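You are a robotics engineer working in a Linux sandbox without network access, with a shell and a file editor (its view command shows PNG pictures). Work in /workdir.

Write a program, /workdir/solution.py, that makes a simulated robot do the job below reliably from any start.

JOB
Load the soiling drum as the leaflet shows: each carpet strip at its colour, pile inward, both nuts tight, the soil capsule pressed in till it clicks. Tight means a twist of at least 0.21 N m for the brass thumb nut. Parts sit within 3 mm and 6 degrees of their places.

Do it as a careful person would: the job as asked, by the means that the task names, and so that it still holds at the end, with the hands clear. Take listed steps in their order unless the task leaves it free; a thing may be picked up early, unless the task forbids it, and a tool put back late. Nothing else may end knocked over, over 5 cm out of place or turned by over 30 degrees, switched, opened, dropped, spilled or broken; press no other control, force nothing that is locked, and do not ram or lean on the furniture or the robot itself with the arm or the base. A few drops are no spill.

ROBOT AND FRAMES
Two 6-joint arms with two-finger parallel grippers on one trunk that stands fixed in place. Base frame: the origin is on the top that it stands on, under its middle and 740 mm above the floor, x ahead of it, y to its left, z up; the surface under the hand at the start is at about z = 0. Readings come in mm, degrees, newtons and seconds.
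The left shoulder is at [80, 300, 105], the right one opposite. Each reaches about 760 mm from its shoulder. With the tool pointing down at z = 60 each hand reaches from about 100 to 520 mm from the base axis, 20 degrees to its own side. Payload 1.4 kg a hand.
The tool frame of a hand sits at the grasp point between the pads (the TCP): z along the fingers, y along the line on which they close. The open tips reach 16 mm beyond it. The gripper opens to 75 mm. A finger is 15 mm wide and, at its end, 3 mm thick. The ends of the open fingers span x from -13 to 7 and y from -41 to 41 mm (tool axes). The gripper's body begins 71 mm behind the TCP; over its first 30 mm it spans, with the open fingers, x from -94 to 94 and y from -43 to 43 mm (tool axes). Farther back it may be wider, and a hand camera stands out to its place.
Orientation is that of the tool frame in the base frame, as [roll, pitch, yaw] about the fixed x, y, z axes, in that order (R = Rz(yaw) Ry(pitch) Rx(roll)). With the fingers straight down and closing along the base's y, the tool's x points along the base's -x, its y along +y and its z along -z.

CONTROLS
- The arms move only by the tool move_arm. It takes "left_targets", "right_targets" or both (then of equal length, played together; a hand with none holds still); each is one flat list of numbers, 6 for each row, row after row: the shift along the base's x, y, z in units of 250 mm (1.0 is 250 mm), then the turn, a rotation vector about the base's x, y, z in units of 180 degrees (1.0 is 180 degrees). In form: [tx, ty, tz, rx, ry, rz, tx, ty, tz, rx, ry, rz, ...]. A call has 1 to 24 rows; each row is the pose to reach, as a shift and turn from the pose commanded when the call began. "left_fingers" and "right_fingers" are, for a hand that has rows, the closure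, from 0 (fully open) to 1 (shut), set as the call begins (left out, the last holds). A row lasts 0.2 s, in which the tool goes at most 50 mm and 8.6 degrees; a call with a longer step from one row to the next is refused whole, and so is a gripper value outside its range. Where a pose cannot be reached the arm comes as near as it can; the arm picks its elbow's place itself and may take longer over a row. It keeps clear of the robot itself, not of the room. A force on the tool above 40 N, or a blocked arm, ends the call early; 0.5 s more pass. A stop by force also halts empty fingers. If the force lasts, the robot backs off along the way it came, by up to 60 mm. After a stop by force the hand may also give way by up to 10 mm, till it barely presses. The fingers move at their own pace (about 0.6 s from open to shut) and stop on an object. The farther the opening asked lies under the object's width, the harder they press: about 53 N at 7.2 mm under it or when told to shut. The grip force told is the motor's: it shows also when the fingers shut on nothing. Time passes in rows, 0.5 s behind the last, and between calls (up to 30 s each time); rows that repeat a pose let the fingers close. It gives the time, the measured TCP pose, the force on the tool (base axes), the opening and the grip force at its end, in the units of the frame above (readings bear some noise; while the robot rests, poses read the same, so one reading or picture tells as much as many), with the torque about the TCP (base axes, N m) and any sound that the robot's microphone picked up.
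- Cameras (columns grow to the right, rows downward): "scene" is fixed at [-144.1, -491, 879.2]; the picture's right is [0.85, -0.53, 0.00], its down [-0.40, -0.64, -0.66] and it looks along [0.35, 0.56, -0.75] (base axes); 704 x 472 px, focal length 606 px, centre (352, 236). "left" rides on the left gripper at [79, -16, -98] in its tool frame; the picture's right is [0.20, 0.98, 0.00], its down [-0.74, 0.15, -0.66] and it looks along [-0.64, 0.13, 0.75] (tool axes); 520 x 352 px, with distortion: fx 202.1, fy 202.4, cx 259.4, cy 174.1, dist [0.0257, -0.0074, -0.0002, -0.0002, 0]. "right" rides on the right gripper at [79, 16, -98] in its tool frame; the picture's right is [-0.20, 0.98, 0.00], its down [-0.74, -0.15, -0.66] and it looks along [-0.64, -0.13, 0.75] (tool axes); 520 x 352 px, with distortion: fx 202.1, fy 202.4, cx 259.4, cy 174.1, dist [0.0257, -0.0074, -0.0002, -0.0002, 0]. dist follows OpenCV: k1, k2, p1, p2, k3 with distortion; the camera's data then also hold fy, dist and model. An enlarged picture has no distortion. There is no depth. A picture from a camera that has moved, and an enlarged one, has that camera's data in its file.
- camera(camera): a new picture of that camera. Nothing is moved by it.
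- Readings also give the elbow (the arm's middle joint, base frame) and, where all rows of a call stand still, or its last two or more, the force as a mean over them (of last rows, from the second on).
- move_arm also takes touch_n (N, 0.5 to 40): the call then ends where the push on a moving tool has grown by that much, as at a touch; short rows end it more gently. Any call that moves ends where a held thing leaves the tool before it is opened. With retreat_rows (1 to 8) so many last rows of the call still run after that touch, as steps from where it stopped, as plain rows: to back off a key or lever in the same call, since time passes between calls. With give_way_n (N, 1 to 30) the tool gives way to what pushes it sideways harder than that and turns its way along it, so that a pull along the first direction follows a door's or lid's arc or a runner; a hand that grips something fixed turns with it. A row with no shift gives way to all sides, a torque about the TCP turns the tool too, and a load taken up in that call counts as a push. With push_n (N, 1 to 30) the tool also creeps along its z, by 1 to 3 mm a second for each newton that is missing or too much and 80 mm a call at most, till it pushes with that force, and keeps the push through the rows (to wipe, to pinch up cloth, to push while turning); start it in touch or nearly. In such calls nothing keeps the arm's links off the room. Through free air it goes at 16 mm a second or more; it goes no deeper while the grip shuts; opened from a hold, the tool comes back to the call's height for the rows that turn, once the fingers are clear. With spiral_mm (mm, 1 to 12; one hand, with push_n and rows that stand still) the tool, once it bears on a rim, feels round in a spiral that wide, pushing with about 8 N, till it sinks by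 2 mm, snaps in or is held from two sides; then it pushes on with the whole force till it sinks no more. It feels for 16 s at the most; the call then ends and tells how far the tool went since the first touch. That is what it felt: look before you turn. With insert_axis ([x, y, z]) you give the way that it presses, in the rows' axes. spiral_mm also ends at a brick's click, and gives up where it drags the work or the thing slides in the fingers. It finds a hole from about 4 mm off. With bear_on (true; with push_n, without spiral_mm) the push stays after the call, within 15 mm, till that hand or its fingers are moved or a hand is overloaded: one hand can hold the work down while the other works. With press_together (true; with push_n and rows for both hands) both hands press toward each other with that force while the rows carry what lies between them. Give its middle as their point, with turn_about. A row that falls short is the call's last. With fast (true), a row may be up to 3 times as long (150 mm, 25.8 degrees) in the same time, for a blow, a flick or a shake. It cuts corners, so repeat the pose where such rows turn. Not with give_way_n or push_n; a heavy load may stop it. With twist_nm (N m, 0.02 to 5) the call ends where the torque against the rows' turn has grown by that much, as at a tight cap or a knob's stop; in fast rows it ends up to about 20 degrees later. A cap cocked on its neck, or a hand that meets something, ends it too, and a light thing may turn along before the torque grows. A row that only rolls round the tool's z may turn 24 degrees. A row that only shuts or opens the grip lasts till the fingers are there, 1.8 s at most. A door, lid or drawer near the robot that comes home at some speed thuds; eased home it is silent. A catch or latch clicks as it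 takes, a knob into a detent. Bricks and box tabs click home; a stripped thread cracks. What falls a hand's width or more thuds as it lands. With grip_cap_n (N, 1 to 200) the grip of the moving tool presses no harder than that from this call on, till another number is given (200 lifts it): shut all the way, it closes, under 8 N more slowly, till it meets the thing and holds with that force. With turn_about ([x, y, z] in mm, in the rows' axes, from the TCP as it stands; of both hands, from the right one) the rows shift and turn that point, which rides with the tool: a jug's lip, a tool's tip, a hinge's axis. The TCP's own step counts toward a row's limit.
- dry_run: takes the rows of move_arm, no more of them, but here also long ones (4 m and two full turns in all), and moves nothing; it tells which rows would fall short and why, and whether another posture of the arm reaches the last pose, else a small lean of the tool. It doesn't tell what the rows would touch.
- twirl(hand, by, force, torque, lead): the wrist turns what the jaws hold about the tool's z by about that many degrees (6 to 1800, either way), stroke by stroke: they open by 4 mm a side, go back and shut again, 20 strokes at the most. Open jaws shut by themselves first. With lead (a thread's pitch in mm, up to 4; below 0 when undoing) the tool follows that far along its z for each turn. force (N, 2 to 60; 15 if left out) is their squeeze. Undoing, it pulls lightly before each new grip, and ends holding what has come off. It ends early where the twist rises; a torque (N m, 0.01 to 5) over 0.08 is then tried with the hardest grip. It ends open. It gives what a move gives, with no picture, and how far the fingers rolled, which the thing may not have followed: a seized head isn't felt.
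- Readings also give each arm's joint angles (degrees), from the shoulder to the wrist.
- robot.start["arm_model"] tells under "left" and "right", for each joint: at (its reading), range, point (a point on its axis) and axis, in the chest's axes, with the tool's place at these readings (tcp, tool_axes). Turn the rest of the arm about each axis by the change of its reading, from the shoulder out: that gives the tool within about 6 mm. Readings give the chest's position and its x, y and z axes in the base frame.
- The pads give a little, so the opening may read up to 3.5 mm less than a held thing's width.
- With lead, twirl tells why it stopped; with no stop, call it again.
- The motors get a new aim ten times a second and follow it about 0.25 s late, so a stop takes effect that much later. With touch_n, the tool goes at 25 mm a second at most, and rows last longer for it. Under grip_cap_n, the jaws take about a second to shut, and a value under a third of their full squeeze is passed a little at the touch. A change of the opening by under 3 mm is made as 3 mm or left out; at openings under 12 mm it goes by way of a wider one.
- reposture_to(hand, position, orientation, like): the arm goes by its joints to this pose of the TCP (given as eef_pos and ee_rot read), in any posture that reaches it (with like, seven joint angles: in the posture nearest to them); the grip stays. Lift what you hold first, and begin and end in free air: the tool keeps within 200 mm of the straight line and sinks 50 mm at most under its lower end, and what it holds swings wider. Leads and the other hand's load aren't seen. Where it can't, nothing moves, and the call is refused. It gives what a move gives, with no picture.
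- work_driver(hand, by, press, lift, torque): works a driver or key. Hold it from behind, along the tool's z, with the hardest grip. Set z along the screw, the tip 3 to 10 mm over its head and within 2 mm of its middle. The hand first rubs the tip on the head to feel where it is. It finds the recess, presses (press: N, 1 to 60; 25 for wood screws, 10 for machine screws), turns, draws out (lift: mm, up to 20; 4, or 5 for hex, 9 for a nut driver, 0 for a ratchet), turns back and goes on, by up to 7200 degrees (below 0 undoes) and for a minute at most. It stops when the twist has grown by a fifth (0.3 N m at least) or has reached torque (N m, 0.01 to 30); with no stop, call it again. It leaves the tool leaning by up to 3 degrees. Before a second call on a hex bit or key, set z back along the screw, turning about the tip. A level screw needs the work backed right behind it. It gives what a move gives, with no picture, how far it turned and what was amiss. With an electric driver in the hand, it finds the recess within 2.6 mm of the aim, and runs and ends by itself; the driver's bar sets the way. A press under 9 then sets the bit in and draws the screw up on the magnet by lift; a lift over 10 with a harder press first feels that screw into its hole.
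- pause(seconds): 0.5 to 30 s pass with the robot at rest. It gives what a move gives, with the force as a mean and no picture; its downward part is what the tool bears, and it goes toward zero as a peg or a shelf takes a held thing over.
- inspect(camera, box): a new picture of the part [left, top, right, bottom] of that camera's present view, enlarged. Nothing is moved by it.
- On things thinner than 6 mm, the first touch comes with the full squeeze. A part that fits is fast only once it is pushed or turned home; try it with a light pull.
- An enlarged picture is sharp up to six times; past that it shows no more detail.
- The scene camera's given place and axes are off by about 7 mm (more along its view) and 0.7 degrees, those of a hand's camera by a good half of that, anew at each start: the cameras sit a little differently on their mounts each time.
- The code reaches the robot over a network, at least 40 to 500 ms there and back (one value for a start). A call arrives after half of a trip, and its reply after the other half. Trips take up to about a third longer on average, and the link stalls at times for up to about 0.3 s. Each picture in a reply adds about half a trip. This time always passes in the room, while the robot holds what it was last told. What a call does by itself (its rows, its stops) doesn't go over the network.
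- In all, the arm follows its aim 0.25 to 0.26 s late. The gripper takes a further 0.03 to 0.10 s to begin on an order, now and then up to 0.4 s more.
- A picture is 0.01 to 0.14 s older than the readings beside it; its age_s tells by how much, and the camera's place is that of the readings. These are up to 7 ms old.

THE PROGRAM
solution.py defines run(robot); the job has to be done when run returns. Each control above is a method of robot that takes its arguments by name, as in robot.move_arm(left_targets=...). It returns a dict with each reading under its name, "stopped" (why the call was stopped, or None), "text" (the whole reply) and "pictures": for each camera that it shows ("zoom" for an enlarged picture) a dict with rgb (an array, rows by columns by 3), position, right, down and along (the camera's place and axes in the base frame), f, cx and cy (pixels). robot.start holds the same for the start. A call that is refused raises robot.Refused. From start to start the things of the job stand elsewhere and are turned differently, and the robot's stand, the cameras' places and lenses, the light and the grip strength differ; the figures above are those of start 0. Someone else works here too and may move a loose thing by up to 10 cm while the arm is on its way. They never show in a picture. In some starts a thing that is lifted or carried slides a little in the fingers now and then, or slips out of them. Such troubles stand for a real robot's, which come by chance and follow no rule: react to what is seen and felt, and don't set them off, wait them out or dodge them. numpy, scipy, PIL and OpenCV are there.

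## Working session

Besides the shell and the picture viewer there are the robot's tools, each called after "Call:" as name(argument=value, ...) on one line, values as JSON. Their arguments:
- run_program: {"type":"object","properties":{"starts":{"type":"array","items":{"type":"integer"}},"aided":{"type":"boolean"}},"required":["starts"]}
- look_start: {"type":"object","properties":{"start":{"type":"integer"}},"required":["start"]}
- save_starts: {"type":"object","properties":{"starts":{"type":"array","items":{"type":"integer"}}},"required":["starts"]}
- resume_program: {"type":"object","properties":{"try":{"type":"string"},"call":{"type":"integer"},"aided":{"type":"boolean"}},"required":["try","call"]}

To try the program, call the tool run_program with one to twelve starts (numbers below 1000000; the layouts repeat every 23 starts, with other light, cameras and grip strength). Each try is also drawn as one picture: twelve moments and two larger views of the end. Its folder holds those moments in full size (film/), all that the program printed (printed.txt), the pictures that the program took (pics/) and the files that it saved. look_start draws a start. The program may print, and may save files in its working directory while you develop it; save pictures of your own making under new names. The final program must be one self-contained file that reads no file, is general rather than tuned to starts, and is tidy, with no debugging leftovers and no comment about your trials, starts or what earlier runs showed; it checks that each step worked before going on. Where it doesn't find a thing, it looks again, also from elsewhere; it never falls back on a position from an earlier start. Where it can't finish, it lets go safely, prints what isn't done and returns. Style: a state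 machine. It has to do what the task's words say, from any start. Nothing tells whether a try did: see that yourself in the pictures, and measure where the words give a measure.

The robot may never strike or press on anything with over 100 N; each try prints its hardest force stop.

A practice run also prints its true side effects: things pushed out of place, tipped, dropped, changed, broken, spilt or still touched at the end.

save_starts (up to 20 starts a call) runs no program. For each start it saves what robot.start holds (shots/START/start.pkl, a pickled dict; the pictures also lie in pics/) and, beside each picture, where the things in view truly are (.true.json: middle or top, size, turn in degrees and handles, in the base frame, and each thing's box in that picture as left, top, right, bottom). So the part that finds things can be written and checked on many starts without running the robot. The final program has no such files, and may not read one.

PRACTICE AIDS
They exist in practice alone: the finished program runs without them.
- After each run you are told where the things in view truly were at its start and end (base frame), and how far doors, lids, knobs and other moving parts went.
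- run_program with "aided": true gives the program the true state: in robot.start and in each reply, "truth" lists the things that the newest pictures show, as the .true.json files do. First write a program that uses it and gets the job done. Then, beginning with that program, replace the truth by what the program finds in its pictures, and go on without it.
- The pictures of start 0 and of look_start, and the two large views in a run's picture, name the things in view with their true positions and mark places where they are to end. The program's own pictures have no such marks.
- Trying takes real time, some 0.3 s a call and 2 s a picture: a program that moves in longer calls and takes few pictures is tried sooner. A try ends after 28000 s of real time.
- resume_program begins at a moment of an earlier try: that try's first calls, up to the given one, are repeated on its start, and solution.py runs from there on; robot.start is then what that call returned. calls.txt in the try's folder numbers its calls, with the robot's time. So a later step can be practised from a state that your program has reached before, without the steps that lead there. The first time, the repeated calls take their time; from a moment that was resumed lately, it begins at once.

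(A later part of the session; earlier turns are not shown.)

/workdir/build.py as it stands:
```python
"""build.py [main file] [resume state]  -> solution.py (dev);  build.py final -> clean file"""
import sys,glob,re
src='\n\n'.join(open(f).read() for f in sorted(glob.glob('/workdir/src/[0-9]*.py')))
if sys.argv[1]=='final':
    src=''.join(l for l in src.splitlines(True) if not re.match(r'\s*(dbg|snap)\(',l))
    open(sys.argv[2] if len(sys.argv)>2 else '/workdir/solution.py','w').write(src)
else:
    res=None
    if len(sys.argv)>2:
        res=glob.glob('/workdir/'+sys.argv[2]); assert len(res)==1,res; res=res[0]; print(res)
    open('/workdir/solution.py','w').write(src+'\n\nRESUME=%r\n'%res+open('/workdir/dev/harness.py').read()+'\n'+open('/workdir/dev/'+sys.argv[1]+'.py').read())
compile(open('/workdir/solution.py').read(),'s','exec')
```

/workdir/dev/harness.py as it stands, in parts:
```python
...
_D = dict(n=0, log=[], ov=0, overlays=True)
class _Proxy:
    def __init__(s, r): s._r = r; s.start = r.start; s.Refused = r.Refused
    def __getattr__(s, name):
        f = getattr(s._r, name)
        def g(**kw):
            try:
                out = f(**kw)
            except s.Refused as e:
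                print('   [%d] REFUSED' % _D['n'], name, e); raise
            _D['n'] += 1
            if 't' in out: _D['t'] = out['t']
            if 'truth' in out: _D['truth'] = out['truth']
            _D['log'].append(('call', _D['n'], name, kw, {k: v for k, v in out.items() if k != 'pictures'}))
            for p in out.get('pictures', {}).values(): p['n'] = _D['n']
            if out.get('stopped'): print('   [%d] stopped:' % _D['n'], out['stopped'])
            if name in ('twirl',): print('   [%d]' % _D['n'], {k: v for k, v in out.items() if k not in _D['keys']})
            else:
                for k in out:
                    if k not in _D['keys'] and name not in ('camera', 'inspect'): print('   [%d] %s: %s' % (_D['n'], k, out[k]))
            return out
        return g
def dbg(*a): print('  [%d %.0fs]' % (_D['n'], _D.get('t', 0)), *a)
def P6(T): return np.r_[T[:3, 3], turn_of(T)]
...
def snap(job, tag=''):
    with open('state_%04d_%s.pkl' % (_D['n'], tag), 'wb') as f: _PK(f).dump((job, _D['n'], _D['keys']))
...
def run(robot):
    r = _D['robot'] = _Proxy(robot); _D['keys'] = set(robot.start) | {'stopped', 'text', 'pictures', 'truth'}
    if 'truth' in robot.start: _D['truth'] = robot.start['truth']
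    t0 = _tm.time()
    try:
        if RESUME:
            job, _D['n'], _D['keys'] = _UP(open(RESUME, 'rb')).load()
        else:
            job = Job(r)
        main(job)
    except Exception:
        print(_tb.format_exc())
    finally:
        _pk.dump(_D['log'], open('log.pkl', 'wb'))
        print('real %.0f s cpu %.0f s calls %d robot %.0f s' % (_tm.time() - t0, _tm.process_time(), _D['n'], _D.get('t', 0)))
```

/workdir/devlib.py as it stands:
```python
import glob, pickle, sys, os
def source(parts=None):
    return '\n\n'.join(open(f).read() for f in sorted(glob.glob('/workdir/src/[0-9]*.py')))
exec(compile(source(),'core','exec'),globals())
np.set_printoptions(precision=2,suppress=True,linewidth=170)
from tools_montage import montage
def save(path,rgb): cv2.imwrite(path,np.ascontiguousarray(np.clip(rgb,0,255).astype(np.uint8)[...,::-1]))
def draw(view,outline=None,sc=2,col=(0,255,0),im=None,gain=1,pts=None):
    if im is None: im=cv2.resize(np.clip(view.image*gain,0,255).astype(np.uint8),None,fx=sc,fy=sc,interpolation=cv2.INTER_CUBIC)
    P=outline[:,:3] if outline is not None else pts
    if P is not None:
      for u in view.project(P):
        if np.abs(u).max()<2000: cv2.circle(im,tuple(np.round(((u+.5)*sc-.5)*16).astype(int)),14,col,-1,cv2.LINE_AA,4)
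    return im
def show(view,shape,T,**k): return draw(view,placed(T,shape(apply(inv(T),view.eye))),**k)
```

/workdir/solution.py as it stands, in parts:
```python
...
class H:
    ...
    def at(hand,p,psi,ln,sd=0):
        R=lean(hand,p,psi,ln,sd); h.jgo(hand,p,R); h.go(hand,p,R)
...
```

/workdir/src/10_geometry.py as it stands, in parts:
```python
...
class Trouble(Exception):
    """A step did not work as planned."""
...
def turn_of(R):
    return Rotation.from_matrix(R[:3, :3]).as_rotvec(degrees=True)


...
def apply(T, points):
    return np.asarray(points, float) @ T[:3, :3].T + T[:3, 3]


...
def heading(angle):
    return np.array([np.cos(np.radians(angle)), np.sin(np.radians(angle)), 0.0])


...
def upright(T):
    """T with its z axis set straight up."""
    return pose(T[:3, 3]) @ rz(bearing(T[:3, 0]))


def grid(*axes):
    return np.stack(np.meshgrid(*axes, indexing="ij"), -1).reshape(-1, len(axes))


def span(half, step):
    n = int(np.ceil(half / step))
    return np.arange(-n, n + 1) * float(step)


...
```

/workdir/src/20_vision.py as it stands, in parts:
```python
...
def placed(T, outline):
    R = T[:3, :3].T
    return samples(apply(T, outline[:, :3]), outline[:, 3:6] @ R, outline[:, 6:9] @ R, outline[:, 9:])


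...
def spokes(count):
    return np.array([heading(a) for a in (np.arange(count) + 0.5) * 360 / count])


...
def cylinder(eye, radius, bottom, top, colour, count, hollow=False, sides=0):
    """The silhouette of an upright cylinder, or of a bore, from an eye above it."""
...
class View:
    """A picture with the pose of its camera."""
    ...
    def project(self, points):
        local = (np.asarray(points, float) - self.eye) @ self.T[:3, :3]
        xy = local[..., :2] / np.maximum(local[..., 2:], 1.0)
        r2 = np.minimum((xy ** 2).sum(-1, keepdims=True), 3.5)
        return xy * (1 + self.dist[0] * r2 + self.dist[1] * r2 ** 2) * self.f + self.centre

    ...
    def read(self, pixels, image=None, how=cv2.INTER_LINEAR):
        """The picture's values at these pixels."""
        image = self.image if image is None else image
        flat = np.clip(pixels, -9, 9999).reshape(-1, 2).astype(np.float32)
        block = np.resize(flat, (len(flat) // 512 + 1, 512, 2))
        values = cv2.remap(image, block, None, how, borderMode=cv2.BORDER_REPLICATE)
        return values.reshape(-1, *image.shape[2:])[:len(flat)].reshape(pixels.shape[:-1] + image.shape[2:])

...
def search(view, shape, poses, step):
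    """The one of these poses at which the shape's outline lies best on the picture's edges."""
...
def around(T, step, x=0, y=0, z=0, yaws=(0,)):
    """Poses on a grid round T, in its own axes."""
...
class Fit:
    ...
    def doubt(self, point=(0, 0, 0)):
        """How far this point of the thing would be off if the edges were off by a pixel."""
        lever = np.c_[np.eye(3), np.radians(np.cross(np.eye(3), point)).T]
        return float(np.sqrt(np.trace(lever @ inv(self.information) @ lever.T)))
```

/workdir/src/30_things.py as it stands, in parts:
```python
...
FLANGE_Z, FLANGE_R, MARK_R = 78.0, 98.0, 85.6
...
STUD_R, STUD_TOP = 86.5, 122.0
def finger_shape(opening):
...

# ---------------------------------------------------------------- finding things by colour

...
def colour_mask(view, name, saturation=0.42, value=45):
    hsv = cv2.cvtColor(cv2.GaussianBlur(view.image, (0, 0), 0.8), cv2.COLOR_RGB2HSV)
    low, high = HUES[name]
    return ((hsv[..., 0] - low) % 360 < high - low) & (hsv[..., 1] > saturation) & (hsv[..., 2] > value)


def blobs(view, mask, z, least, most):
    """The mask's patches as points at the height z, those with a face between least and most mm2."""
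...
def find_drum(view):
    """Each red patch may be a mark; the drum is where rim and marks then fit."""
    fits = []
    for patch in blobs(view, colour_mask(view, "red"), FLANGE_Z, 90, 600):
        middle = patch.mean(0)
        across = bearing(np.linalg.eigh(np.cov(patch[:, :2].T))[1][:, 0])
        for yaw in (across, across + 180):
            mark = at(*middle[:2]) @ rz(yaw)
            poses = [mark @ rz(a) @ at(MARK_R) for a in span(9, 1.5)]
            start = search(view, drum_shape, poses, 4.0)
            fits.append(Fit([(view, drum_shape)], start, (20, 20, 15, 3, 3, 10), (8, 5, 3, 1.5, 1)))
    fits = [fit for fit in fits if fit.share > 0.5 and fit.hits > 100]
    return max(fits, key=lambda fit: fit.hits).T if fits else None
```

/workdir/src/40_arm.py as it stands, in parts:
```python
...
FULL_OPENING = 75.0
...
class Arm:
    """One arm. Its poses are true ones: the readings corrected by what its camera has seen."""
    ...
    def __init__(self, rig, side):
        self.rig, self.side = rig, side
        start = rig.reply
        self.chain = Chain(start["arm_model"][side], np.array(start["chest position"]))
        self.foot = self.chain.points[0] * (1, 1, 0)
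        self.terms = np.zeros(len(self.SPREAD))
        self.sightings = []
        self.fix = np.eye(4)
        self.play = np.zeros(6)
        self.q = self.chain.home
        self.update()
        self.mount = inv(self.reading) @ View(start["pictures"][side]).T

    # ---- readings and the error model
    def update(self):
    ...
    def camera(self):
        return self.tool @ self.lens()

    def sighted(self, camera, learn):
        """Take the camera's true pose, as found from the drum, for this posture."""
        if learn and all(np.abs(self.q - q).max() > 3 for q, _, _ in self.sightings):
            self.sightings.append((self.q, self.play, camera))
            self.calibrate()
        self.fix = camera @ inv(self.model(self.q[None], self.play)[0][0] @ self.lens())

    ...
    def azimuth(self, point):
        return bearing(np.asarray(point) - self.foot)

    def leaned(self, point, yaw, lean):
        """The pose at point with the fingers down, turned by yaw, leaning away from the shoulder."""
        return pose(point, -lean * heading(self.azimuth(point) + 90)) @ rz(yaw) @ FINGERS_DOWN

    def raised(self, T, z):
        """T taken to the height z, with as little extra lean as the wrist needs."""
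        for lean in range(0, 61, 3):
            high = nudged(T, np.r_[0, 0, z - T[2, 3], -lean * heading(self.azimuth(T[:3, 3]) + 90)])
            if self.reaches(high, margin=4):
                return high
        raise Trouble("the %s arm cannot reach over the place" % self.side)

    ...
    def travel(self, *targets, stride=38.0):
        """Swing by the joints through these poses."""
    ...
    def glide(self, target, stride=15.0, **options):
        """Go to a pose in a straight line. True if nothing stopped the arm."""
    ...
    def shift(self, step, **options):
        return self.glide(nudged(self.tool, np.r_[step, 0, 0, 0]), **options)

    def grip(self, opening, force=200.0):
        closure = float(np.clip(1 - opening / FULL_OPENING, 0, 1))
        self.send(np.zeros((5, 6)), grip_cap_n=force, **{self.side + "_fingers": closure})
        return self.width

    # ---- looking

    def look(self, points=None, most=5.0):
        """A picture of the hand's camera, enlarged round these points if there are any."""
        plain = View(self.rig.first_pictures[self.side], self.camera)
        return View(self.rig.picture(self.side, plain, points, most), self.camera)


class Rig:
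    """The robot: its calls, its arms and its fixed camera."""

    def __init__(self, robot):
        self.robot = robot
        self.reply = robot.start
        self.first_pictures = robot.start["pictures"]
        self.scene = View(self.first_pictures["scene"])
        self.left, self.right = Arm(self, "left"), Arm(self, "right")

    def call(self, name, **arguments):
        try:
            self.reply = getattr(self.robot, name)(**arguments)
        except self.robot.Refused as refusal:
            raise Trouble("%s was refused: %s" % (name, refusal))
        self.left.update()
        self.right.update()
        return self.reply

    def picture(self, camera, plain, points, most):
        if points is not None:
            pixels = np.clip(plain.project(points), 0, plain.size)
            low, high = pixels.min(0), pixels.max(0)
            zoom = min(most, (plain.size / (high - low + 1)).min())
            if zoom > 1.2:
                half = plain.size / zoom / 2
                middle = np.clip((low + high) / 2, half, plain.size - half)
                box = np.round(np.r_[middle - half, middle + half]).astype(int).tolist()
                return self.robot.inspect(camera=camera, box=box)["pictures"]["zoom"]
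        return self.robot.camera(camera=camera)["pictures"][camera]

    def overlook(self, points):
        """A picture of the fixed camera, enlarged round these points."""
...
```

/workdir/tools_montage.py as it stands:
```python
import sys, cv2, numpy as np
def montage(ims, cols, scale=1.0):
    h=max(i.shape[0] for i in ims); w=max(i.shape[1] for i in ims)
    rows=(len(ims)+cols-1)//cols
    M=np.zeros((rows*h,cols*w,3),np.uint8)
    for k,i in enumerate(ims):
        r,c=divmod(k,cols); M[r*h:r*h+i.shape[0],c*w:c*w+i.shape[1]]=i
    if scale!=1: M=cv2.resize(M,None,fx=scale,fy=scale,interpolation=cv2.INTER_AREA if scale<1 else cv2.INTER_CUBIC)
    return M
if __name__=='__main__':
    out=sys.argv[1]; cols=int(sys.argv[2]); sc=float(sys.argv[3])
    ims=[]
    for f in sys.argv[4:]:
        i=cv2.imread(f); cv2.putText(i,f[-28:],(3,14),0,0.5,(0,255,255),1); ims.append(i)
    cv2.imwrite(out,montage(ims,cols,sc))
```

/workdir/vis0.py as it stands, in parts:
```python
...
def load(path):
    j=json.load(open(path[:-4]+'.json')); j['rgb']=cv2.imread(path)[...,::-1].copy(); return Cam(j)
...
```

```bash
cd /workdir && python3 - <<'E'
s=open('/workdir/src/40_arm.py').read()
s=s[:s.index("    # ---- looking")]+'''    # ---- looking

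    def look(self, points=None, most=4.0):
        """A picture of the hand's camera, enlarged round these points if there are any."""
        plain = View(self.optics, self.camera)
        if points is not None:
            pixels = np.clip(plain.project(points), 0, plain.size)
            low, high = pixels.min(0), pixels.max(0)
            zoom = min(most, (plain.size / (high - low + 1)).min())
            if zoom > 1.2:
                half = plain.size / zoom / 2
                middle = np.clip((low + high) / 2, half, plain.size - half)
                box = np.round(np.r_[middle - half, middle + half]).astype(int).tolist()
                return View(self.rig.robot.inspect(camera=self.side, box=box)["pictures"]["zoom"], plain.T)
        return View(self.rig.robot.camera(camera=self.side)["pictures"][self.side], plain.T)

    def find_fingers(self):
        """Measure where the camera sits from the outline of the fingertips."""
        sights = []
        for opening in (20, FULL_OPENING):
            shape = finger_shape(self.grip(opening))
            view = self.look(apply(self.tool, grid((6,), (-60, 60), (-25, 20))))
            view.T = self.mount
            sights.append((view, shape))
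        start = search(*sights[0], around(np.eye(4), 1.5, 9, 9, 9), 1.5)
        fit = Fit(sights, np.eye(4), (5, 5, 5, 0.5, 0.5, 0.5), (3, 2, 1, 0.5, 0.3), start)
        dbg('fingers', self.side, P6(fit.T), fit.share)
        if fit.share < 0.6:
            raise Trouble("the %s fingers are not seen clearly" % self.side)
        self.mount = inv(fit.T) @ self.mount


class Rig:
    """The robot: its calls and its arms."""

    def __init__(self, robot):
        self.robot = robot
        self.reply = robot.start
        self.left, self.right = Arm(self, "left"), Arm(self, "right")

    def call(self, name, **arguments):
        try:
            self.reply = getattr(self.robot, name)(**arguments)
        except self.robot.Refused as refusal:
            raise Trouble("%s was refused: %s" % (name, refusal))
        self.left.update()
        self.right.update()
        return self.reply
'''
s=s.replace('''        self.mount = inv(self.reading) @ View(start["pictures"][side]).T
''','''        self.optics = start["pictures"][side]
        self.mount = inv(self.reading) @ View(self.optics).T
''')
s=s.replace('''    def raised(self''','''    def station(self, inward, radius, z, lean):
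        """A pose at this radius from the foot, swung toward the other arm by inward."""
        yaw = -inward * np.sign(self.foot[1])
        return self.leaned(self.foot + radius * heading(yaw) + UP * z, yaw, lean)

    def raised(self''')
open('/workdir/src/40_arm.py','w').write(s)
s=open('/workdir/src/30_things.py').read()
s=s.replace('''# ---------------------------------------------------------------- finding''','''def studs_shape(eye):
    parts = []
    for y in (-STUD_R, STUD_R):
        stud = cylinder(eye - (0, y, 0), 3.0, FLANGE_Z + 6, STUD_TOP, ANY, 8, sides=10)
        parts.append(placed(at(0, y), stud[stud[:, 2] > FLANGE_Z + 6]))
    return np.vstack(parts)


# ---------------------------------------------------------------- finding''')
s=s.replace('''    return max(fits, key=lambda fit: fit.hits).T if fits else None''','''    if not fits:
        return None
    T = max(fits, key=lambda fit: fit.hits).T
    return max((Fit([(view, studs_shape)], T @ rz(a), (1, 1, 1, 0.5, 0.5, 0.5), (3, 1.5))
                for a in (0, 120, 240)), key=lambda fit: fit.hits).T''')
open('/workdir/src/30_things.py','w').write(s)
E
cat > src/60_job.py <<'E'
class Job:
    def __init__(self, robot):
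        self.rig = Rig(robot)
        self.left, self.right = self.rig.left, self.rig.right
        self.drum = None

    def sight_drum(self, arm, learn=True, wide=False):
        """Look at the drum and correct the arm's pose by it. True if the drum was seen."""
        view = arm.look(apply(self.drum, spokes(12) * (FLANGE_R + (40 if wide else 10)) + UP * FLANGE_Z))
        start = self.drum
        if wide:
            start = search(view, drum_shape, around(self.drum, 4, 32, 32, 16, span(4, 4)), 4)
        fit = Fit([(view, drum_shape)], self.drum, (20, 20, 20, 4, 4, 4), (6, 3, 1.5, 0.8, 0.5), start)
        dbg('drum', arm.side, gap(self.drum, fit.T), fit.hits, round(fit.share, 2), round(fit.doubt((0, 0, 78)), 2))
        if fit.hits < 80:
            return False
        arm.sighted(self.drum @ inv(fit.T) @ view.T, learn)
        return True


def run(robot):
    pass
E
cat > dev/m1.py <<'E'
def main(job):
    L, R = job.left, job.right
    for arm in (L, R):
        arm.glide(arm.raised(arm.tool, 160), 25)
        arm.travel(arm.station(0, 220, 190, 20))
    for arm in (L, R):
        arm.travel(arm.station(60, 170, 145, 2))
        arm.find_fingers()
        arm.look()
        arm.travel(arm.station(0, 180, 230, 30))
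    for a in (40, 0, -40):
        L.travel(L.station(a, 180, 230, 30))
        v = L.look()
        if job.drum is None:
            T = find_drum(v); dbg('found', P6(T)); job.drum = upright(T); job.drum[2, 3] = 0
    c = job.drum[:3, 3]
    az = L.azimuth(c)
    first = True
    for roll, back, z, lean in ((0, 20, 190, 12), (-60, 0, 180, 10), (60, 0, 180, 10), (95, 0, 165, 5), (30, -50, 160, 8), (-30, 50, 160, 3), (-95, 0, 165, 5)):
        L.travel(L.leaned(c - back * heading(az) + UP * z, az + roll, lean))
        job.sight_drum(L, wide=first); first = False
    dbg(L.terms)
    snap(job, 'cal')
    for p, yaw, lean in (((330, 330, 175), 0, 12), ((300, 330, 175), 10, 12), ((358, 330, 165), -60, 10), ((250, 440, 160), 40, 6), ((350, 500, 160), 40, 15)):
        L.travel(L.leaned(p, yaw, lean)); L.look()
    L.travel(L.station(-20, 180, 230, 30))
    for a in (10, 45, 80):
        R.travel(R.station(a, 180, 230, 30)); R.look()
    for a in (80, 45):
        R.travel(R.station(a, 140, 145, 3)); R.look()
    az = R.azimuth(c); first = True
    for roll, back, z, lean in ((0, 110, 180, 20), (0, 30, 160, 24), (-45, 40, 160, 22), (45, 40, 160, 22), (90, 30, 160, 16), (-90, 30, 160, 16)):
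        R.travel(R.leaned(c - back * heading(az) + UP * z, az + roll, lean))
        job.sight_drum(R, wide=first); first = False
    dbg(R.terms)
    R.travel(R.leaned((350, -170, 150), 25, 10)); R.look()
    R.travel(R.station(0, 180, 230, 30))
E
python3 build.py m1
```

```text
(no output)
```

Call:
run_program(starts=[2,5,9,15])

```text
start 2: the program ran to its end; ended at 116 s after 75 calls; force stops 0; side effects: none; picture: runs/007_start2/film.png
truly, at the start (base frame, mm): cream carpet strip middle [312.0, 285.0, 48.0], turned -90.0 degrees; red carpet strip middle [312.0, 375.0, 48.0], turned -90.0 degrees; cream carpet strip middle [358.0, 285.0, 48.0], turned -90.0 degrees; red carpet strip middle [358.0, 375.0, 48.0], turned -90.0 degrees; cream carpet strip middle [404.0, 285.0, 48.0], turned -90.0 degrees; red carpet strip middle [404.0, 375.0, 48.0], turned -90.0 degrees; studded tumbler middle [121.0, -130.0, 19.0], turned -123.0 degrees; orange seal ring middle [265.0, 565.0, 8.0], turned -104.0 degrees; clear drum lid middle [367.0, -151.0, 17.0], turned -89.0 degrees; brass thumb nut middle [157.0, 48.0, 10.0], turned -60.0 degrees; brass thumb nut middle [207.0, -136.0, 10.0], turned -109.0 degrees; soil capsule middle [240.0, 440.0, 34.0], turned -90.0 degrees; notebook middle [575.0, -370.0, 7.0], turned -86.0 degrees; soiling drum middle [295.0, 110.0, 61.0], turned -90.0 degrees; leaflet middle [585.0, 111.0, 133.0], turned -90.0 degrees
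truly, at the end (base frame, mm): cream carpet strip middle [312.0, 285.0, 48.0], turned -90.0 degrees; red carpet strip middle [312.0, 375.0, 48.0], turned -90.0 degrees; cream carpet strip middle [358.0, 285.0, 48.0], turned -90.0 degrees; red carpet strip middle [358.0, 375.0, 48.0], turned -90.0 degrees; cream carpet strip middle [404.0, 285.0, 48.0], turned -90.0 degrees; red carpet strip middle [404.0, 375.0, 48.0], turned -90.0 degrees; studded tumbler middle [121.0, -130.0, 19.0], turned -123.0 degrees; orange seal ring middle [265.0, 565.0, 8.0], turned -104.0 degrees; clear drum lid middle [367.0, -151.0, 17.0], turned -89.0 degrees; brass thumb nut middle [157.0, 48.0, 10.0], turned -60.0 degrees; brass thumb nut middle [207.0, -136.0, 10.0], turned -109.0 degrees; soil capsule middle [240.0, 440.0, 34.0], turned -90.0 degrees; soiling drum middle [295.0, 110.0, 61.0], turned -90.0 degrees; notebook middle [575.0, -370.0, 7.0], turned -86.0 degrees
.18  0.12 -0.12] 205 0.85 0.15
   [37] left joints allow a turn about the tool's z of: [30.0, -220.0]
  [38 59s] drum left [ 0.63  0.09 -0.38  0.07 -0.02  0.05] 176 0.9 0.16
  [38 59s] [ 1.62  0.08  0.27  0.44  0.9   1.78  8.7   1.76  0.49  0.63 -0.32 -0.58  0.19 -0.25 -0.09  0.04 -0.2  -0.07  0.03 -0.01 -0.06 -0.02  0.01  0.01 -0.01 -0.02  0.07 -0.07]
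   [39] left joints allow a turn about the tool's z of: [110.0, -130.0]
   [41] left joints allow a turn about the tool's z of: [120.0, -120.0]
   [43] left joints allow a turn about the tool's z of: [50.0, -190.0]
   [45] left joints allow a turn about the tool's z of: [120.0, -120.0]
   [47] left joints allow a turn about the tool's z of: [120.0, -120.0]
   [49] left joints allow a turn about the tool's z of: [130.0, -140.0]
   [50] right joints allow a turn about the tool's z of: [130.0, -130.0]
   [52] right joints allow a turn about the tool's z of: [130.0, -130.0]
   [54] right joints allow a turn about the tool's z of: [140.0, -130.0]
   [56] right joints allow a turn about the tool's z of: [120.0, -120.0]
   [58] right joints allow a turn about the tool's z of: [120.0, -120.0]
   [60] right joints allow a turn about the tool's z of: [120.0, -120.0]
  [61 91s] drum right [-3.76 22.61 10.16  2.67  0.68  1.39] 214 0.89 0.25
   [62] right joints allow a turn about the tool's z of: [120.0, -120.0]
  [63 93s] drum right [-3.27  1.33  0.19  0.05  0.2   0.02] 187 0.96 0.13
   [64] right joints allow a turn about the tool's z of: [70.0, -160.0]
  [65 96s] drum right [ 1.95  0.03  1.17  0.31  0.06 -0.19] 195 0.93 0.15
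   [66] right joints allow a turn about the tool's z of: [160.0, -70.0]
  [67 100s] drum right [ 0.47 -0.9  -0.42 -0.14 -0.17 -0.04] 217 0.97 0.13
   [68] right joints allow a turn about the tool's z of: [210.0, -30.0]
  [69 103s] drum right [-0.1   0.4   0.51  0.05 -0.05  0.11] 194 0.97 0.16
   [70] right joints allow a turn about the tool's z of: [40.0, -200.0]
   [71] right joints allow a turn about the tool's z of: [30.0, -210.0]
  [72 110s] drum right [-0.87 -0.46 -0.72 -0.01  0.11 -0.08] 188 0.95 0.18
  [72 110s] [ -1.68   0.02   0.76   0.92   0.66  -1.29 -10.06   1.24   1.41  -0.49  -0.71  -0.6    0.33  -0.24  -0.08   0.06  -0.27  -0.04  -0.03  -0.06   0.02  -0.08  -0.12  -0.03   0.01  -0.02  -0.05  -0.02]
   [73] right joints allow a turn about the tool's z of: [120.0, -120.0]
   [75] right joints allow a turn about the tool's z of: [130.0, -130.0]
real 168 s cpu 4 s calls 75 robot 115 s

start 5: the program ran to its end; ended at 106 s after 75 calls; force stops 0; side effects: none; picture: runs/007_start5/film.png
truly, at the start (base frame, mm): cream carpet strip middle [312.0, 285.0, 48.0], turned -90.0 degrees; red carpet strip middle [312.0, 375.0, 48.0], turned -90.0 degrees; cream carpet strip middle [358.0, 285.0, 48.0], turned -90.0 degrees; red carpet strip middle [358.0, 375.0, 48.0], turned -90.0 degrees; cream carpet strip middle [404.0, 285.0, 48.0], turned -90.0 degrees; red carpet strip middle [404.0, 375.0, 48.0], turned -90.0 degrees; studded tumbler middle [167.0, -215.0, 19.0], turned -61.0 degrees; orange seal ring middle [316.0, 555.0, 8.0], turned -93.0 degrees; clear drum lid middle [365.0, -140.0, 17.0], turned -90.0 degrees; brass thumb nut middle [94.0, 19.0, 10.0], turned -66.0 degrees; brass thumb nut middle [234.0, -78.0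, 10.0], turned -106.0 degrees; soil capsule middle [240.0, 440.0, 34.0], turned -90.0 degrees; notebook middle [575.0, -370.0, 7.0], turned -86.0 degrees; soiling drum middle [295.0, 110.0, 61.0], turned -90.0 degrees; leaflet middle [586.0, 57.0, 133.0], turned -90.0 degrees
truly, at the end (base frame, mm): cream carpet strip middle [312.0, 285.0, 48.0], turned -90.0 degrees; red carpet strip middle [312.0, 375.0, 48.0], turned -90.0 degrees; cream carpet strip middle [358.0, 285.0, 48.0], turned -90.0 degrees; red carpet strip middle [358.0, 375.0, 48.0], turned -90.0 degrees; cream carpet strip middle [404.0, 285.0, 48.0], turned -90.0 degrees; red carpet strip middle [404.0, 375.0, 48.0], turned -90.0 degrees; studded tumbler middle [167.0, -215.0, 19.0], turned -61.0 degrees; orange seal ring middle [316.0, 555.0, 8.0], turned -93.0 degrees; clear drum lid middle [365.0, -140.0, 17.0], turned -90.0 degrees; brass thumb nut middle [94.0, 19.0, 10.0], turned -66.0 degrees; brass thumb nut middle [234.0, -78.0, 10.0], turned -106.0 degrees; soil capsule middle [240.0, 440.0, 34.0], turned -90.0 degrees; soiling drum middle [295.0, 110.0, 61.0], turned -90.0 degrees; notebook middle [575.0, -370.0, 7.0], turned -86.0 degrees
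rum left [-1.06 -0.61 -0.08 -0.03  0.15 -0.3 ] 206 0.86 0.18
   [37] left joints allow a turn about the tool's z of: [20.0, -220.0]
  [38 54s] drum left [-0.46 -0.27 -0.28  0.02 -0.07  0.14] 170 0.86 0.17
  [38 54s] [ 0.66  0.49 -0.08  1.09  0.3   0.74  8.68 -3.62  0.7   0.58 -0.14 -0.24  0.45  0.16 -0.21  0.04 -0.21 -0.07  0.04  0.01 -0.12 -0.05 -0.01 -0.01 -0.02 -0.03  0.02 -0.05]
   [39] left joints allow a turn about the tool's z of: [110.0, -130.0]
   [41] left joints allow a turn about the tool's z of: [120.0, -120.0]
   [43] left joints allow a turn about the tool's z of: [50.0, -190.0]
   [45] left joints allow a turn about the tool's z of: [120.0, -120.0]
   [47] left joints allow a turn about the tool's z of: [120.0, -120.0]
   [49] left joints allow a turn about the tool's z of: [130.0, -140.0]
   [50] right joints allow a turn about the tool's z of: [130.0, -130.0]
   [52] right joints allow a turn about the tool's z of: [130.0, -130.0]
   [54] right joints allow a turn about the tool's z of: [130.0, -130.0]
   [56] right joints allow a turn about the tool's z of: [120.0, -120.0]
   [58] right joints allow a turn about the tool's z of: [110.0, -110.0]
   [60] right joints allow a turn about the tool's z of: [120.0, -120.0]
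  [61 83s] drum right [-1.53 19.53  7.65  1.63 -0.29 -0.74] 200 0.83 0.26
   [62] right joints allow a turn about the tool's z of: [120.0, -120.0]
  [63 86s] drum right [-2.29  1.52  0.89  0.11  0.15  0.05] 186 0.97 0.14
   [64] right joints allow a turn about the tool's z of: [70.0, -170.0]
  [65 88s] drum right [ 1.39 -1.03 -0.09  0.07 -0.06 -0.2 ] 177 0.9 0.17
   [66] right joints allow a turn about the tool's z of: [160.0, -80.0]
  [67 92s] drum right [ 0.47  0.33  0.7  -0.03 -0.15  0.09] 211 0.98 0.13
   [68] right joints allow a turn about the tool's z of: [210.0, -30.0]
  [69 94s] drum right [ 0.28  0.24  0.12  0.14 -0.05 -0.01] 180 0.95 0.17
   [70] right joints allow a turn about the tool's z of: [40.0, -200.0]
   [71] right joints allow a turn about the tool's z of: [30.0, -210.0]
  [72 101s] drum right [-0.41  0.24 -0.03  0.14  0.15  0.01] 173 0.94 0.21
  [72 101s] [-0.82  0.14  0.3   0.64 -0.57 -1.67  1.69 -8.5   1.67 -0.32 -0.43 -0.3   0.21  0.07 -0.07  0.05 -0.19 -0.11 -0.03 -0.07 -0.03 -0.01 -0.1  -0.03 -0.03  0.01 -0.04 -0.05]
   [73] right joints allow a turn about the tool's z of: [120.0, -120.0]
   [75] right joints allow a turn about the tool's z of: [130.0, -140.0]
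real 156 s cpu 4 s calls 75 robot 106 s

start 9: the program ran to its end; ended at 29 s after 20 calls; force stops 0; side effects: none; picture: runs/007_start9/film.png
truly, at the start (base frame, mm): cream carpet strip middle [312.0, 285.0, 48.0], turned -90.0 degrees; red carpet strip middle [312.0, 375.0, 48.0], turned -90.0 degrees; cream carpet strip middle [358.0, 285.0, 48.0], turned -90.0 degrees; red carpet strip middle [358.0, 375.0, 48.0], turned -90.0 degrees; cream carpet strip middle [404.0, 285.0, 48.0], turned -90.0 degrees; red carpet strip middle [404.0, 375.0, 48.0], turned -90.0 degrees; studded tumbler middle [84.0, -112.0, 19.0], turned -71.0 degrees; orange seal ring middle [386.0, 530.0, 8.0], turned -91.0 degrees; clear drum lid middle [369.0, -138.0, 17.0], turned -93.0 degrees; brass thumb nut middle [140.0, 25.0, 10.0], turned -106.0 degrees; brass thumb nut middle [121.0, -41.0, 10.0], turned -110.0 degrees; soil capsule middle [240.0, 440.0, 34.0], turned -90.0 degrees; notebook middle [575.0, -370.0, 7.0], turned -86.0 degrees; soiling drum middle [295.0, 110.0, 61.0], turned -90.0 degrees; leaflet middle [588.0, 110.0, 133.0], turned -90.0 degrees
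truly, at the end (base frame, mm): cream carpet strip middle [312.0, 285.0, 48.0], turned -90.0 degrees; red carpet strip middle [312.0, 375.0, 48.0], turned -90.0 degrees; cream carpet strip middle [358.0, 285.0, 48.0], turned -90.0 degrees; red carpet strip middle [358.0, 375.0, 48.0], turned -90.0 degrees; cream carpet strip middle [404.0, 285.0, 48.0], turned -90.0 degrees; red carpet strip middle [404.0, 375.0, 48.0], turned -90.0 degrees; studded tumbler middle [84.0, -112.0, 19.0], turned -71.0 degrees; orange seal ring middle [386.0, 530.0, 8.0], turned -91.0 degrees; clear drum lid middle [369.0, -138.0, 17.0], turned -93.0 degrees; brass thumb nut middle [140.0, 25.0, 10.0], turned -106.0 degrees; brass thumb nut middle [121.0, -41.0, 10.0], turned -110.0 degrees; soil capsule middle [240.0, 440.0, 34.0], turned -90.0 degrees; soiling drum middle [295.0, 110.0, 61.0], turned -90.0 degrees; notebook middle [575.0, -370.0, 7.0], turned -86.0 degrees; leaflet middle [588.0, 110.0, 133.0], turned -90.0 degrees
   [1] left joints allow a turn about the tool's z of: [120.0, -120.0]
   [2] left joints allow a turn about the tool's z of: [130.0, -130.0]
   [3] right joints allow a turn about the tool's z of: [120.0, -120.0]
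   [4] right joints allow a turn about the tool's z of: [130.0, -130.0]
   [5] left joints allow a turn about the tool's z of: [130.0, -130.0]
   [6] left_mean force: [0.36, -0.31, 0.33]
   [6] right_mean force: [0.12, -0.03, -0.14]
   [6] left joints allow a turn about the tool's z of: [130.0, -130.0]
   [8] left_mean force: [0.05, -0.17, 0.22]
   [8] right_mean force: [0.11, 0.09, -0.24]
   [8] left joints allow a turn about the tool's z of: [130.0, -130.0]
  [9 13s] fingers left [ 0.65  3.19 -2.67 -0.26 -0.52 -0.24] 0.9230769230769231
   [11] left joints allow a turn about the tool's z of: [140.0, -130.0]
   [12] right joints allow a turn about the tool's z of: [130.0, -130.0]
   [13] left_mean force: [0.09, 0.08, 0.12]
   [13] right_mean force: [0.67, 0.35, 0.52]
   [13] right joints allow a turn about the tool's z of: [130.0, -130.0]
   [15] left_mean force: [0.24, -0.22, 0.04]
   [15] right_mean force: [-0.1, 0.48, 0.4]
   [15] right joints allow a turn about the tool's z of: [130.0, -130.0]
  [16 23s] fingers right [-0.98  3.28 -0.71 -0.51 -0.33  0.16] 0.9423076923076923
   [18] right joints allow a turn about the tool's z of: [130.0, -130.0]
   [19] left joints allow a turn about the tool's z of: [130.0, -130.0]
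Traceback (most recent call last):
  File "solution.py", line 774, in run
    main(job)
    ~~~~^^^^^
  File "solution.py", line 795, in main
    T = find_drum(v); dbg('found', P6(T)); job.drum = upright(T); job.drum[2, 3] = 0
                                   ~~^^^
  File "solution.py", line 736, in P6
    def P6(T): return np.r_[T[:3, 3], turn_of(T)]
                            ~^^^^^^^
TypeError: 'NoneType' object is not subscriptable

real 42 s cpu 1 s calls 20 robot 28 s

start 15: the program ran to its end; ended at 30 s after 20 calls; force stops 0; side effects: none; picture: runs/007_start15/film.png
truly, at the start (base frame, mm): cream carpet strip middle [312.0, 285.0, 48.0], turned -90.0 degrees; red carpet strip middle [312.0, 375.0, 48.0], turned -90.0 degrees; cream carpet strip middle [358.0, 285.0, 48.0], turned -90.0 degrees; red carpet strip middle [358.0, 375.0, 48.0], turned -90.0 degrees; cream carpet strip middle [404.0, 285.0, 48.0], turned -90.0 degrees; red carpet strip middle [404.0, 375.0, 48.0], turned -90.0 degrees; studded tumbler middle [138.0, -210.0, 19.0], turned -88.0 degrees; orange seal ring middle [393.0, 552.0, 8.0], turned -96.0 degrees; clear drum lid middle [375.0, -149.0, 17.0], turned -92.0 degrees; brass thumb nut middle [129.0, -18.0, 10.0], turned -54.0 degrees; brass thumb nut middle [232.0, -174.0, 10.0], turned -112.0 degrees; soil capsule middle [240.0, 440.0, 34.0], turned -90.0 degrees; notebook middle [575.0, -370.0, 7.0], turned -86.0 degrees; soiling drum middle [295.0, 110.0, 61.0], turned -90.0 degrees; leaflet middle [591.0, 135.0, 133.0], turned -90.0 degrees
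truly, at the end (base frame, mm): cream carpet strip middle [312.0, 285.0, 48.0], turned -90.0 degrees; red carpet strip middle [312.0, 375.0, 48.0], turned -90.0 degrees; cream carpet strip middle [358.0, 285.0, 48.0], turned -90.0 degrees; red carpet strip middle [358.0, 375.0, 48.0], turned -90.0 degrees; cream carpet strip middle [404.0, 285.0, 48.0], turned -90.0 degrees; red carpet strip middle [404.0, 375.0, 48.0], turned -90.0 degrees; studded tumbler middle [138.0, -210.0, 19.0], turned -88.0 degrees; orange seal ring middle [393.0, 552.0, 8.0], turned -96.0 degrees; clear drum lid middle [375.0, -149.0, 17.0], turned -92.0 degrees; brass thumb nut middle [129.0, -18.0, 10.0], turned -54.0 degrees; brass thumb nut middle [232.0, -174.0, 10.0], turned -112.0 degrees; soil capsule middle [240.0, 440.0, 34.0], turned -90.0 degrees; soiling drum middle [295.0, 110.0, 61.0], turned -90.0 degrees; notebook middle [575.0, -370.0, 7.0], turned -86.0 degrees; leaflet middle [591.0, 135.0, 133.0], turned -90.0 degrees
   [1] left joints allow a turn about the tool's z of: [120.0, -120.0]
   [2] left joints allow a turn about the tool's z of: [130.0, -130.0]
   [3] right joints allow a turn about the tool's z of: [120.0, -120.0]
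   [4] right joints allow a turn about the tool's z of: [130.0, -130.0]
   [5] left joints allow a turn about the tool's z of: [130.0, -130.0]
   [6] left_mean force: [0.14, 0.02, 0.12]
   [6] right_mean force: [0.6, -0.41, 0.45]
   [6] left joints allow a turn about the tool's z of: [130.0, -130.0]
   [8] left_mean force: [0.4, 0.09, -0.03]
   [8] right_mean force: [0.62, -0.38, 0.63]
   [8] left joints allow a turn about the tool's z of: [130.0, -130.0]
  [9 13s] fingers left [-6.33 -0.22  4.71  0.06 -0.39 -0.23] 0.9038461538461539
   [11] left joints allow a turn about the tool's z of: [130.0, -130.0]
   [12] right joints allow a turn about the tool's z of: [130.0, -130.0]
   [13] left_mean force: [0.1, 0.27, -0.08]
   [13] right_mean force: [-0.12, 0.01, 0.08]
   [13] right joints allow a turn about the tool's z of: [130.0, -130.0]
   [15] left_mean force: [0.02, 0.01, -0.31]
   [15] right_mean force: [0.05, 0.19, 0.27]
   [15] right joints allow a turn about the tool's z of: [130.0, -130.0]
  [16 24s] fingers right [-3.94  3.04  0.21 -0.2  -0.45  0.02] 0.9807692307692307
   [18] right joints allow a turn about the tool's z of: [130.0, -130.0]
   [19] left joints allow a turn about the tool's z of: [140.0, -130.0]
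Traceback (most recent call last):
  File "solution.py", line 774, in run
    main(job)
    ~~~~^^^^^
  File "solution.py", line 795, in main
    T = find_drum(v); dbg('found', P6(T)); job.drum = upright(T); job.drum[2, 3] = 0
                                   ~~^^^
  File "solution.py", line 736, in P6
    def P6(T): return np.r_[T[:3, 3], turn_of(T)]
                            ~^^^^^^^
TypeError: 'NoneType' object is not subscriptable

real 42 s cpu 1 s calls 20 robot 29 s
```

```bash
cd /workdir && sed -i "s/_D\['keys'\] = set(robot.start) | {/_D['keys'] = set(robot.start) | {'left_mean force', 'right_mean force', \"left joints allow a turn about the tool's z of\", \"right joints allow a turn about the tool's z of\", /" dev/harness.py && python3 - <<'E'
s=open('/workdir/dev/harness.py').read()
s=s.replace("class _Proxy:","""_print = print
def print(*a, **k):
    with open('dbg.txt', 'a') as f: _print(*a, file=f)
    if not (a and str(a[0]).startswith('  ')): _print(*a)
class _Proxy:""",1)
open('/workdir/dev/harness.py','w').write(s)
E
grep -v "allow\|mean force" runs/007_start2/printed.txt | head -14; python3 tools_montage.py v/a.png 2 1.3 runs/007_start{9,15,2,5}/pics/020_left.png
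```

```text
  [9 13s] fingers left [ 1.12 -2.3  -0.47 -0.34 -0.48 -0.18] 0.9903846153846154
  [16 24s] fingers right [  3.53   0.64 -10.33  -0.39  -0.13   0.2 ] 1.0
  [20 30s] found [293.66 100.28   4.65  -0.79  -0.25  -2.28]
  [26 39s] drum left [ 0.95  2.01  1.73 -1.27  0.29  0.28] 192 0.99 0.19
  [28 42s] drum left [ 0.63 -2.24 -0.08 -0.12 -0.24 -0.2 ] 168 0.95 0.17
  [30 47s] drum left [-2.13 -0.2   0.07 -0.1   0.15  0.1 ] 174 0.94 0.17
  [32 49s] drum left [ 0.23  0.16 -0.09 -0.18  0.11  0.15] 174 0.88 0.17
  [34 52s] drum left [ 0.09  0.44 -0.62  0.05 -0.04 -0.16] 135 0.99 0.4
  [36 56s] drum left [-1.43 -1.49  0.14 -0.18  0.12 -0.12] 205 0.85 0.15
  [38 59s] drum left [ 0.63  0.09 -0.38  0.07 -0.02  0.05] 176 0.9 0.16
  [38 59s] [ 1.62  0.08  0.27  0.44  0.9   1.78  8.7   1.76  0.49  0.63 -0.32 -0.58  0.19 -0.25 -0.09  0.04 -0.2  -0.07  0.03 -0.01 -0.06 -0.02  0.01  0.01 -0.01 -0.02  0.07 -0.07]
  [61 91s] drum right [-3.76 22.61 10.16  2.67  0.68  1.39] 214 0.89 0.25
  [63 93s] drum right [-3.27  1.33  0.19  0.05  0.2   0.02] 187 0.96 0.13
  [65 96s] drum right [ 1.95  0.03  1.17  0.31  0.06 -0.19] 195 0.93 0.15[ WARN:0@0.007] global loadsave.cpp:275 findDecoder imread_('runs/007_start9/pics/020_left.png'): can't open/read file: check file path/integrity
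[ WARN:0@0.007] global loadsave.cpp:275 findDecoder imread_('runs/007_start15/pics/020_left.png'): can't open/read file: check file path/integrity
[ WARN:0@0.007] global loadsave.cpp:275 findDecoder imread_('runs/007_start2/pics/020_left.png'): can't open/read file: check file path/integrity
[ WARN:0@0.007] global loadsave.cpp:275 findDecoder imread_('runs/007_start5/pics/020_left.png'): can't open/read file: check file path/integrity
Traceback (most recent call last):
  File "/workdir/tools_montage.py", line 15, in <module>
    cv2.imwrite(out,montage(ims,cols,sc))
                    ~~~~~~~^^^^^^^^^^^^^
  File "/workdir/tools_montage.py", line 3, in montage
    h=max(i.shape[0] for i in ims); w=max(i.shape[1] for i in ims)
  File "/workdir/tools_montage.py", line 3, in <genexpr>
    h=max(i.shape[0] for i in ims); w=max(i.shape[1] for i in ims)
          ^^^^^^^
AttributeError: 'NoneType' object has no attribute 'shape'
```

View /workdir/v/a.png

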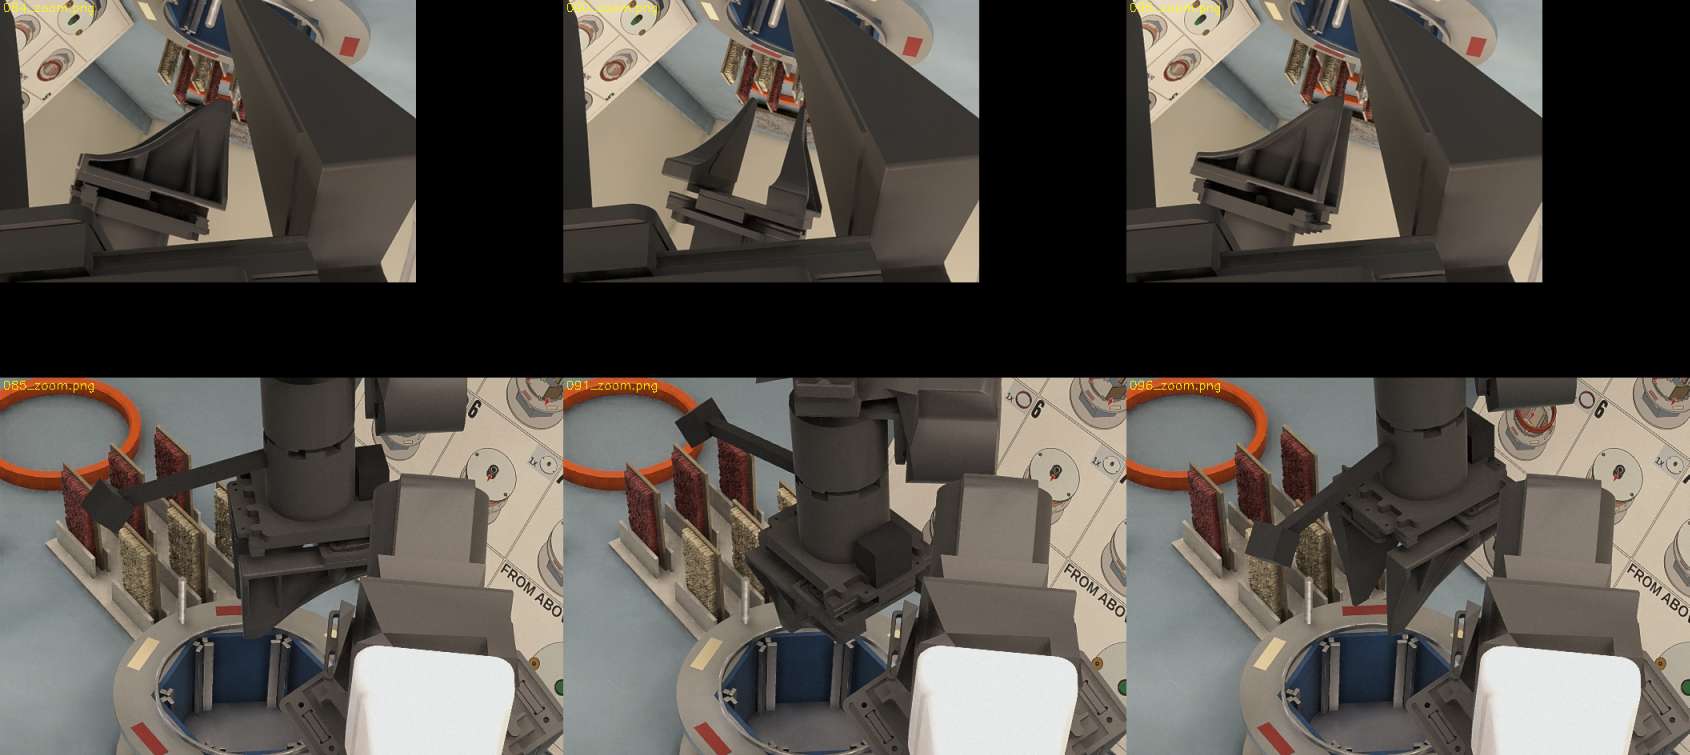

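```bash
cd /workdir && ls runs/007_start9 runs/007_start9/pics runs/007_start2/pics/*.png | tr '\n' ' '; cat >> devlib.py <<'E'
class Run:
    def __init__(s,name):
        s.dir=glob.glob('/workdir/runs/'+name+'*')[0]; s.log=pickle.load(open(s.dir+'/log.pkl','rb'))
        s.meta={e[1]:e for e in s.log if e[0]=='view'}
        files=sorted(f for f in glob.glob(s.dir+'/pics/*.png') if not os.path.basename(f).startswith('000'))
        ns=[e[1] for e in s.log if e[0]=='call' and e[2] in('camera','inspect')]
        s.files=dict(zip(ns[::-1],files[::-1]))
    def rgb(s,n): return cv2.imread(s.files[n])[...,::-1]
    def view(s,n):
        e=s.meta[n]; return View(dict(e[3],rgb=s.rgb(n)),e[2])
    def reply(s,n): return [e for e in s.log if e[0]=='call' and e[1]<=n and 'left_width' in e[4]][-1][4]
def dbg(*a): print(*a)
def P6(T): return np.r_[T[:3, 3], turn_of(T)]
def label(im,t):
    im=np.ascontiguousarray(im); cv2.putText(im,str(t),(3,14),0,0.5,(255,255,0),1); return im
E
python3 - <<'E'
from devlib import *
ims=[]
for s in (9,15,2,5):
    r=Run('007_start%d'%s); v=r.view(20); ims.append(v.image.astype(np.uint8)); 
    print([(p.mean(0),len(p)) for p in blobs(v,colour_mask(v,'red'),78,50,900)])
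save('v/a.png',montage(ims,2,1.2))
E
```

```text
runs/007_start2/pics/000_left.png runs/007_start2/pics/000_right.png runs/007_start2/pics/000_scene.png runs/007_start2/pics/008_zoom.png runs/007_start2/pics/011_zoom.png runs/007_start2/pics/012_left.png runs/007_start2/pics/017_zoom.png runs/007_start2/pics/020_zoom.png runs/007_start2/pics/021_right.png runs/007_start2/pics/025_left.png runs/007_start2/pics/027_left.png runs/007_start2/pics/030_left.png runs/007_start2/pics/032_zoom.png runs/007_start2/pics/035_zoom.png runs/007_start2/pics/037_zoom.png runs/007_start2/pics/040_zoom.png runs/007_start2/pics/042_zoom.png runs/007_start2/pics/045_zoom.png runs/007_start2/pics/047_zoom.png runs/007_start2/pics/050_left.png runs/007_start2/pics/052_left.png runs/007_start2/pics/054_left.png runs/007_start2/pics/057_left.png runs/007_start2/pics/060_left.png runs/007_start2/pics/063_right.png runs/007_start2/pics/066_right.png runs/007_start2/pics/068_right.png runs/007_start2/pics/070_right.png runs/007_start2/pics/073_right.png runs/007_start2/pics/075_zoom.png runs/007_start2/pics/078_zoom.png runs/007_start2/pics/080_zoom.png runs/007_start2/pics/083_zoom.png runs/007_start2/pics/085_zoom.png runs/007_start2/pics/089_zoom.png runs/007_start2/pics/091_right.png  runs/007_start9: calls.txt film film.png log.pkl ov_0009_0001.jpg ov_0016_0002.jpg ov_0020_0003.jpg ov_0020_0004.jpg pics printed.txt solution.py  runs/007_start9/pics: 000_left.json 000_left.png 000_right.json 000_right.png 000_scene.json 000_scene.png 008_zoom.json 008_zoom.png 011_zoom.json 011_zoom.png 012_left.json 012_left.png 017_zoom.json 017_zoom.png 019_zoom.json 019_zoom.png 020_right.json 020_right.png 024_left.json 024_left.png [(array([219.64,  73.58,  78.  ]), 173)]
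[(array([219.58,  94.34,  78.  ]), 140)]
[(array([210.07, 102.15,  78.  ]), 201), (array([361.15, 355.16,  78.  ]), 624), (array([407.92, 357.89,  78.  ]), 494), (array([340.19,  19.27,  78.  ]), 31)]
[(array([213.95,  99.65,  78.  ]), 138)]
```

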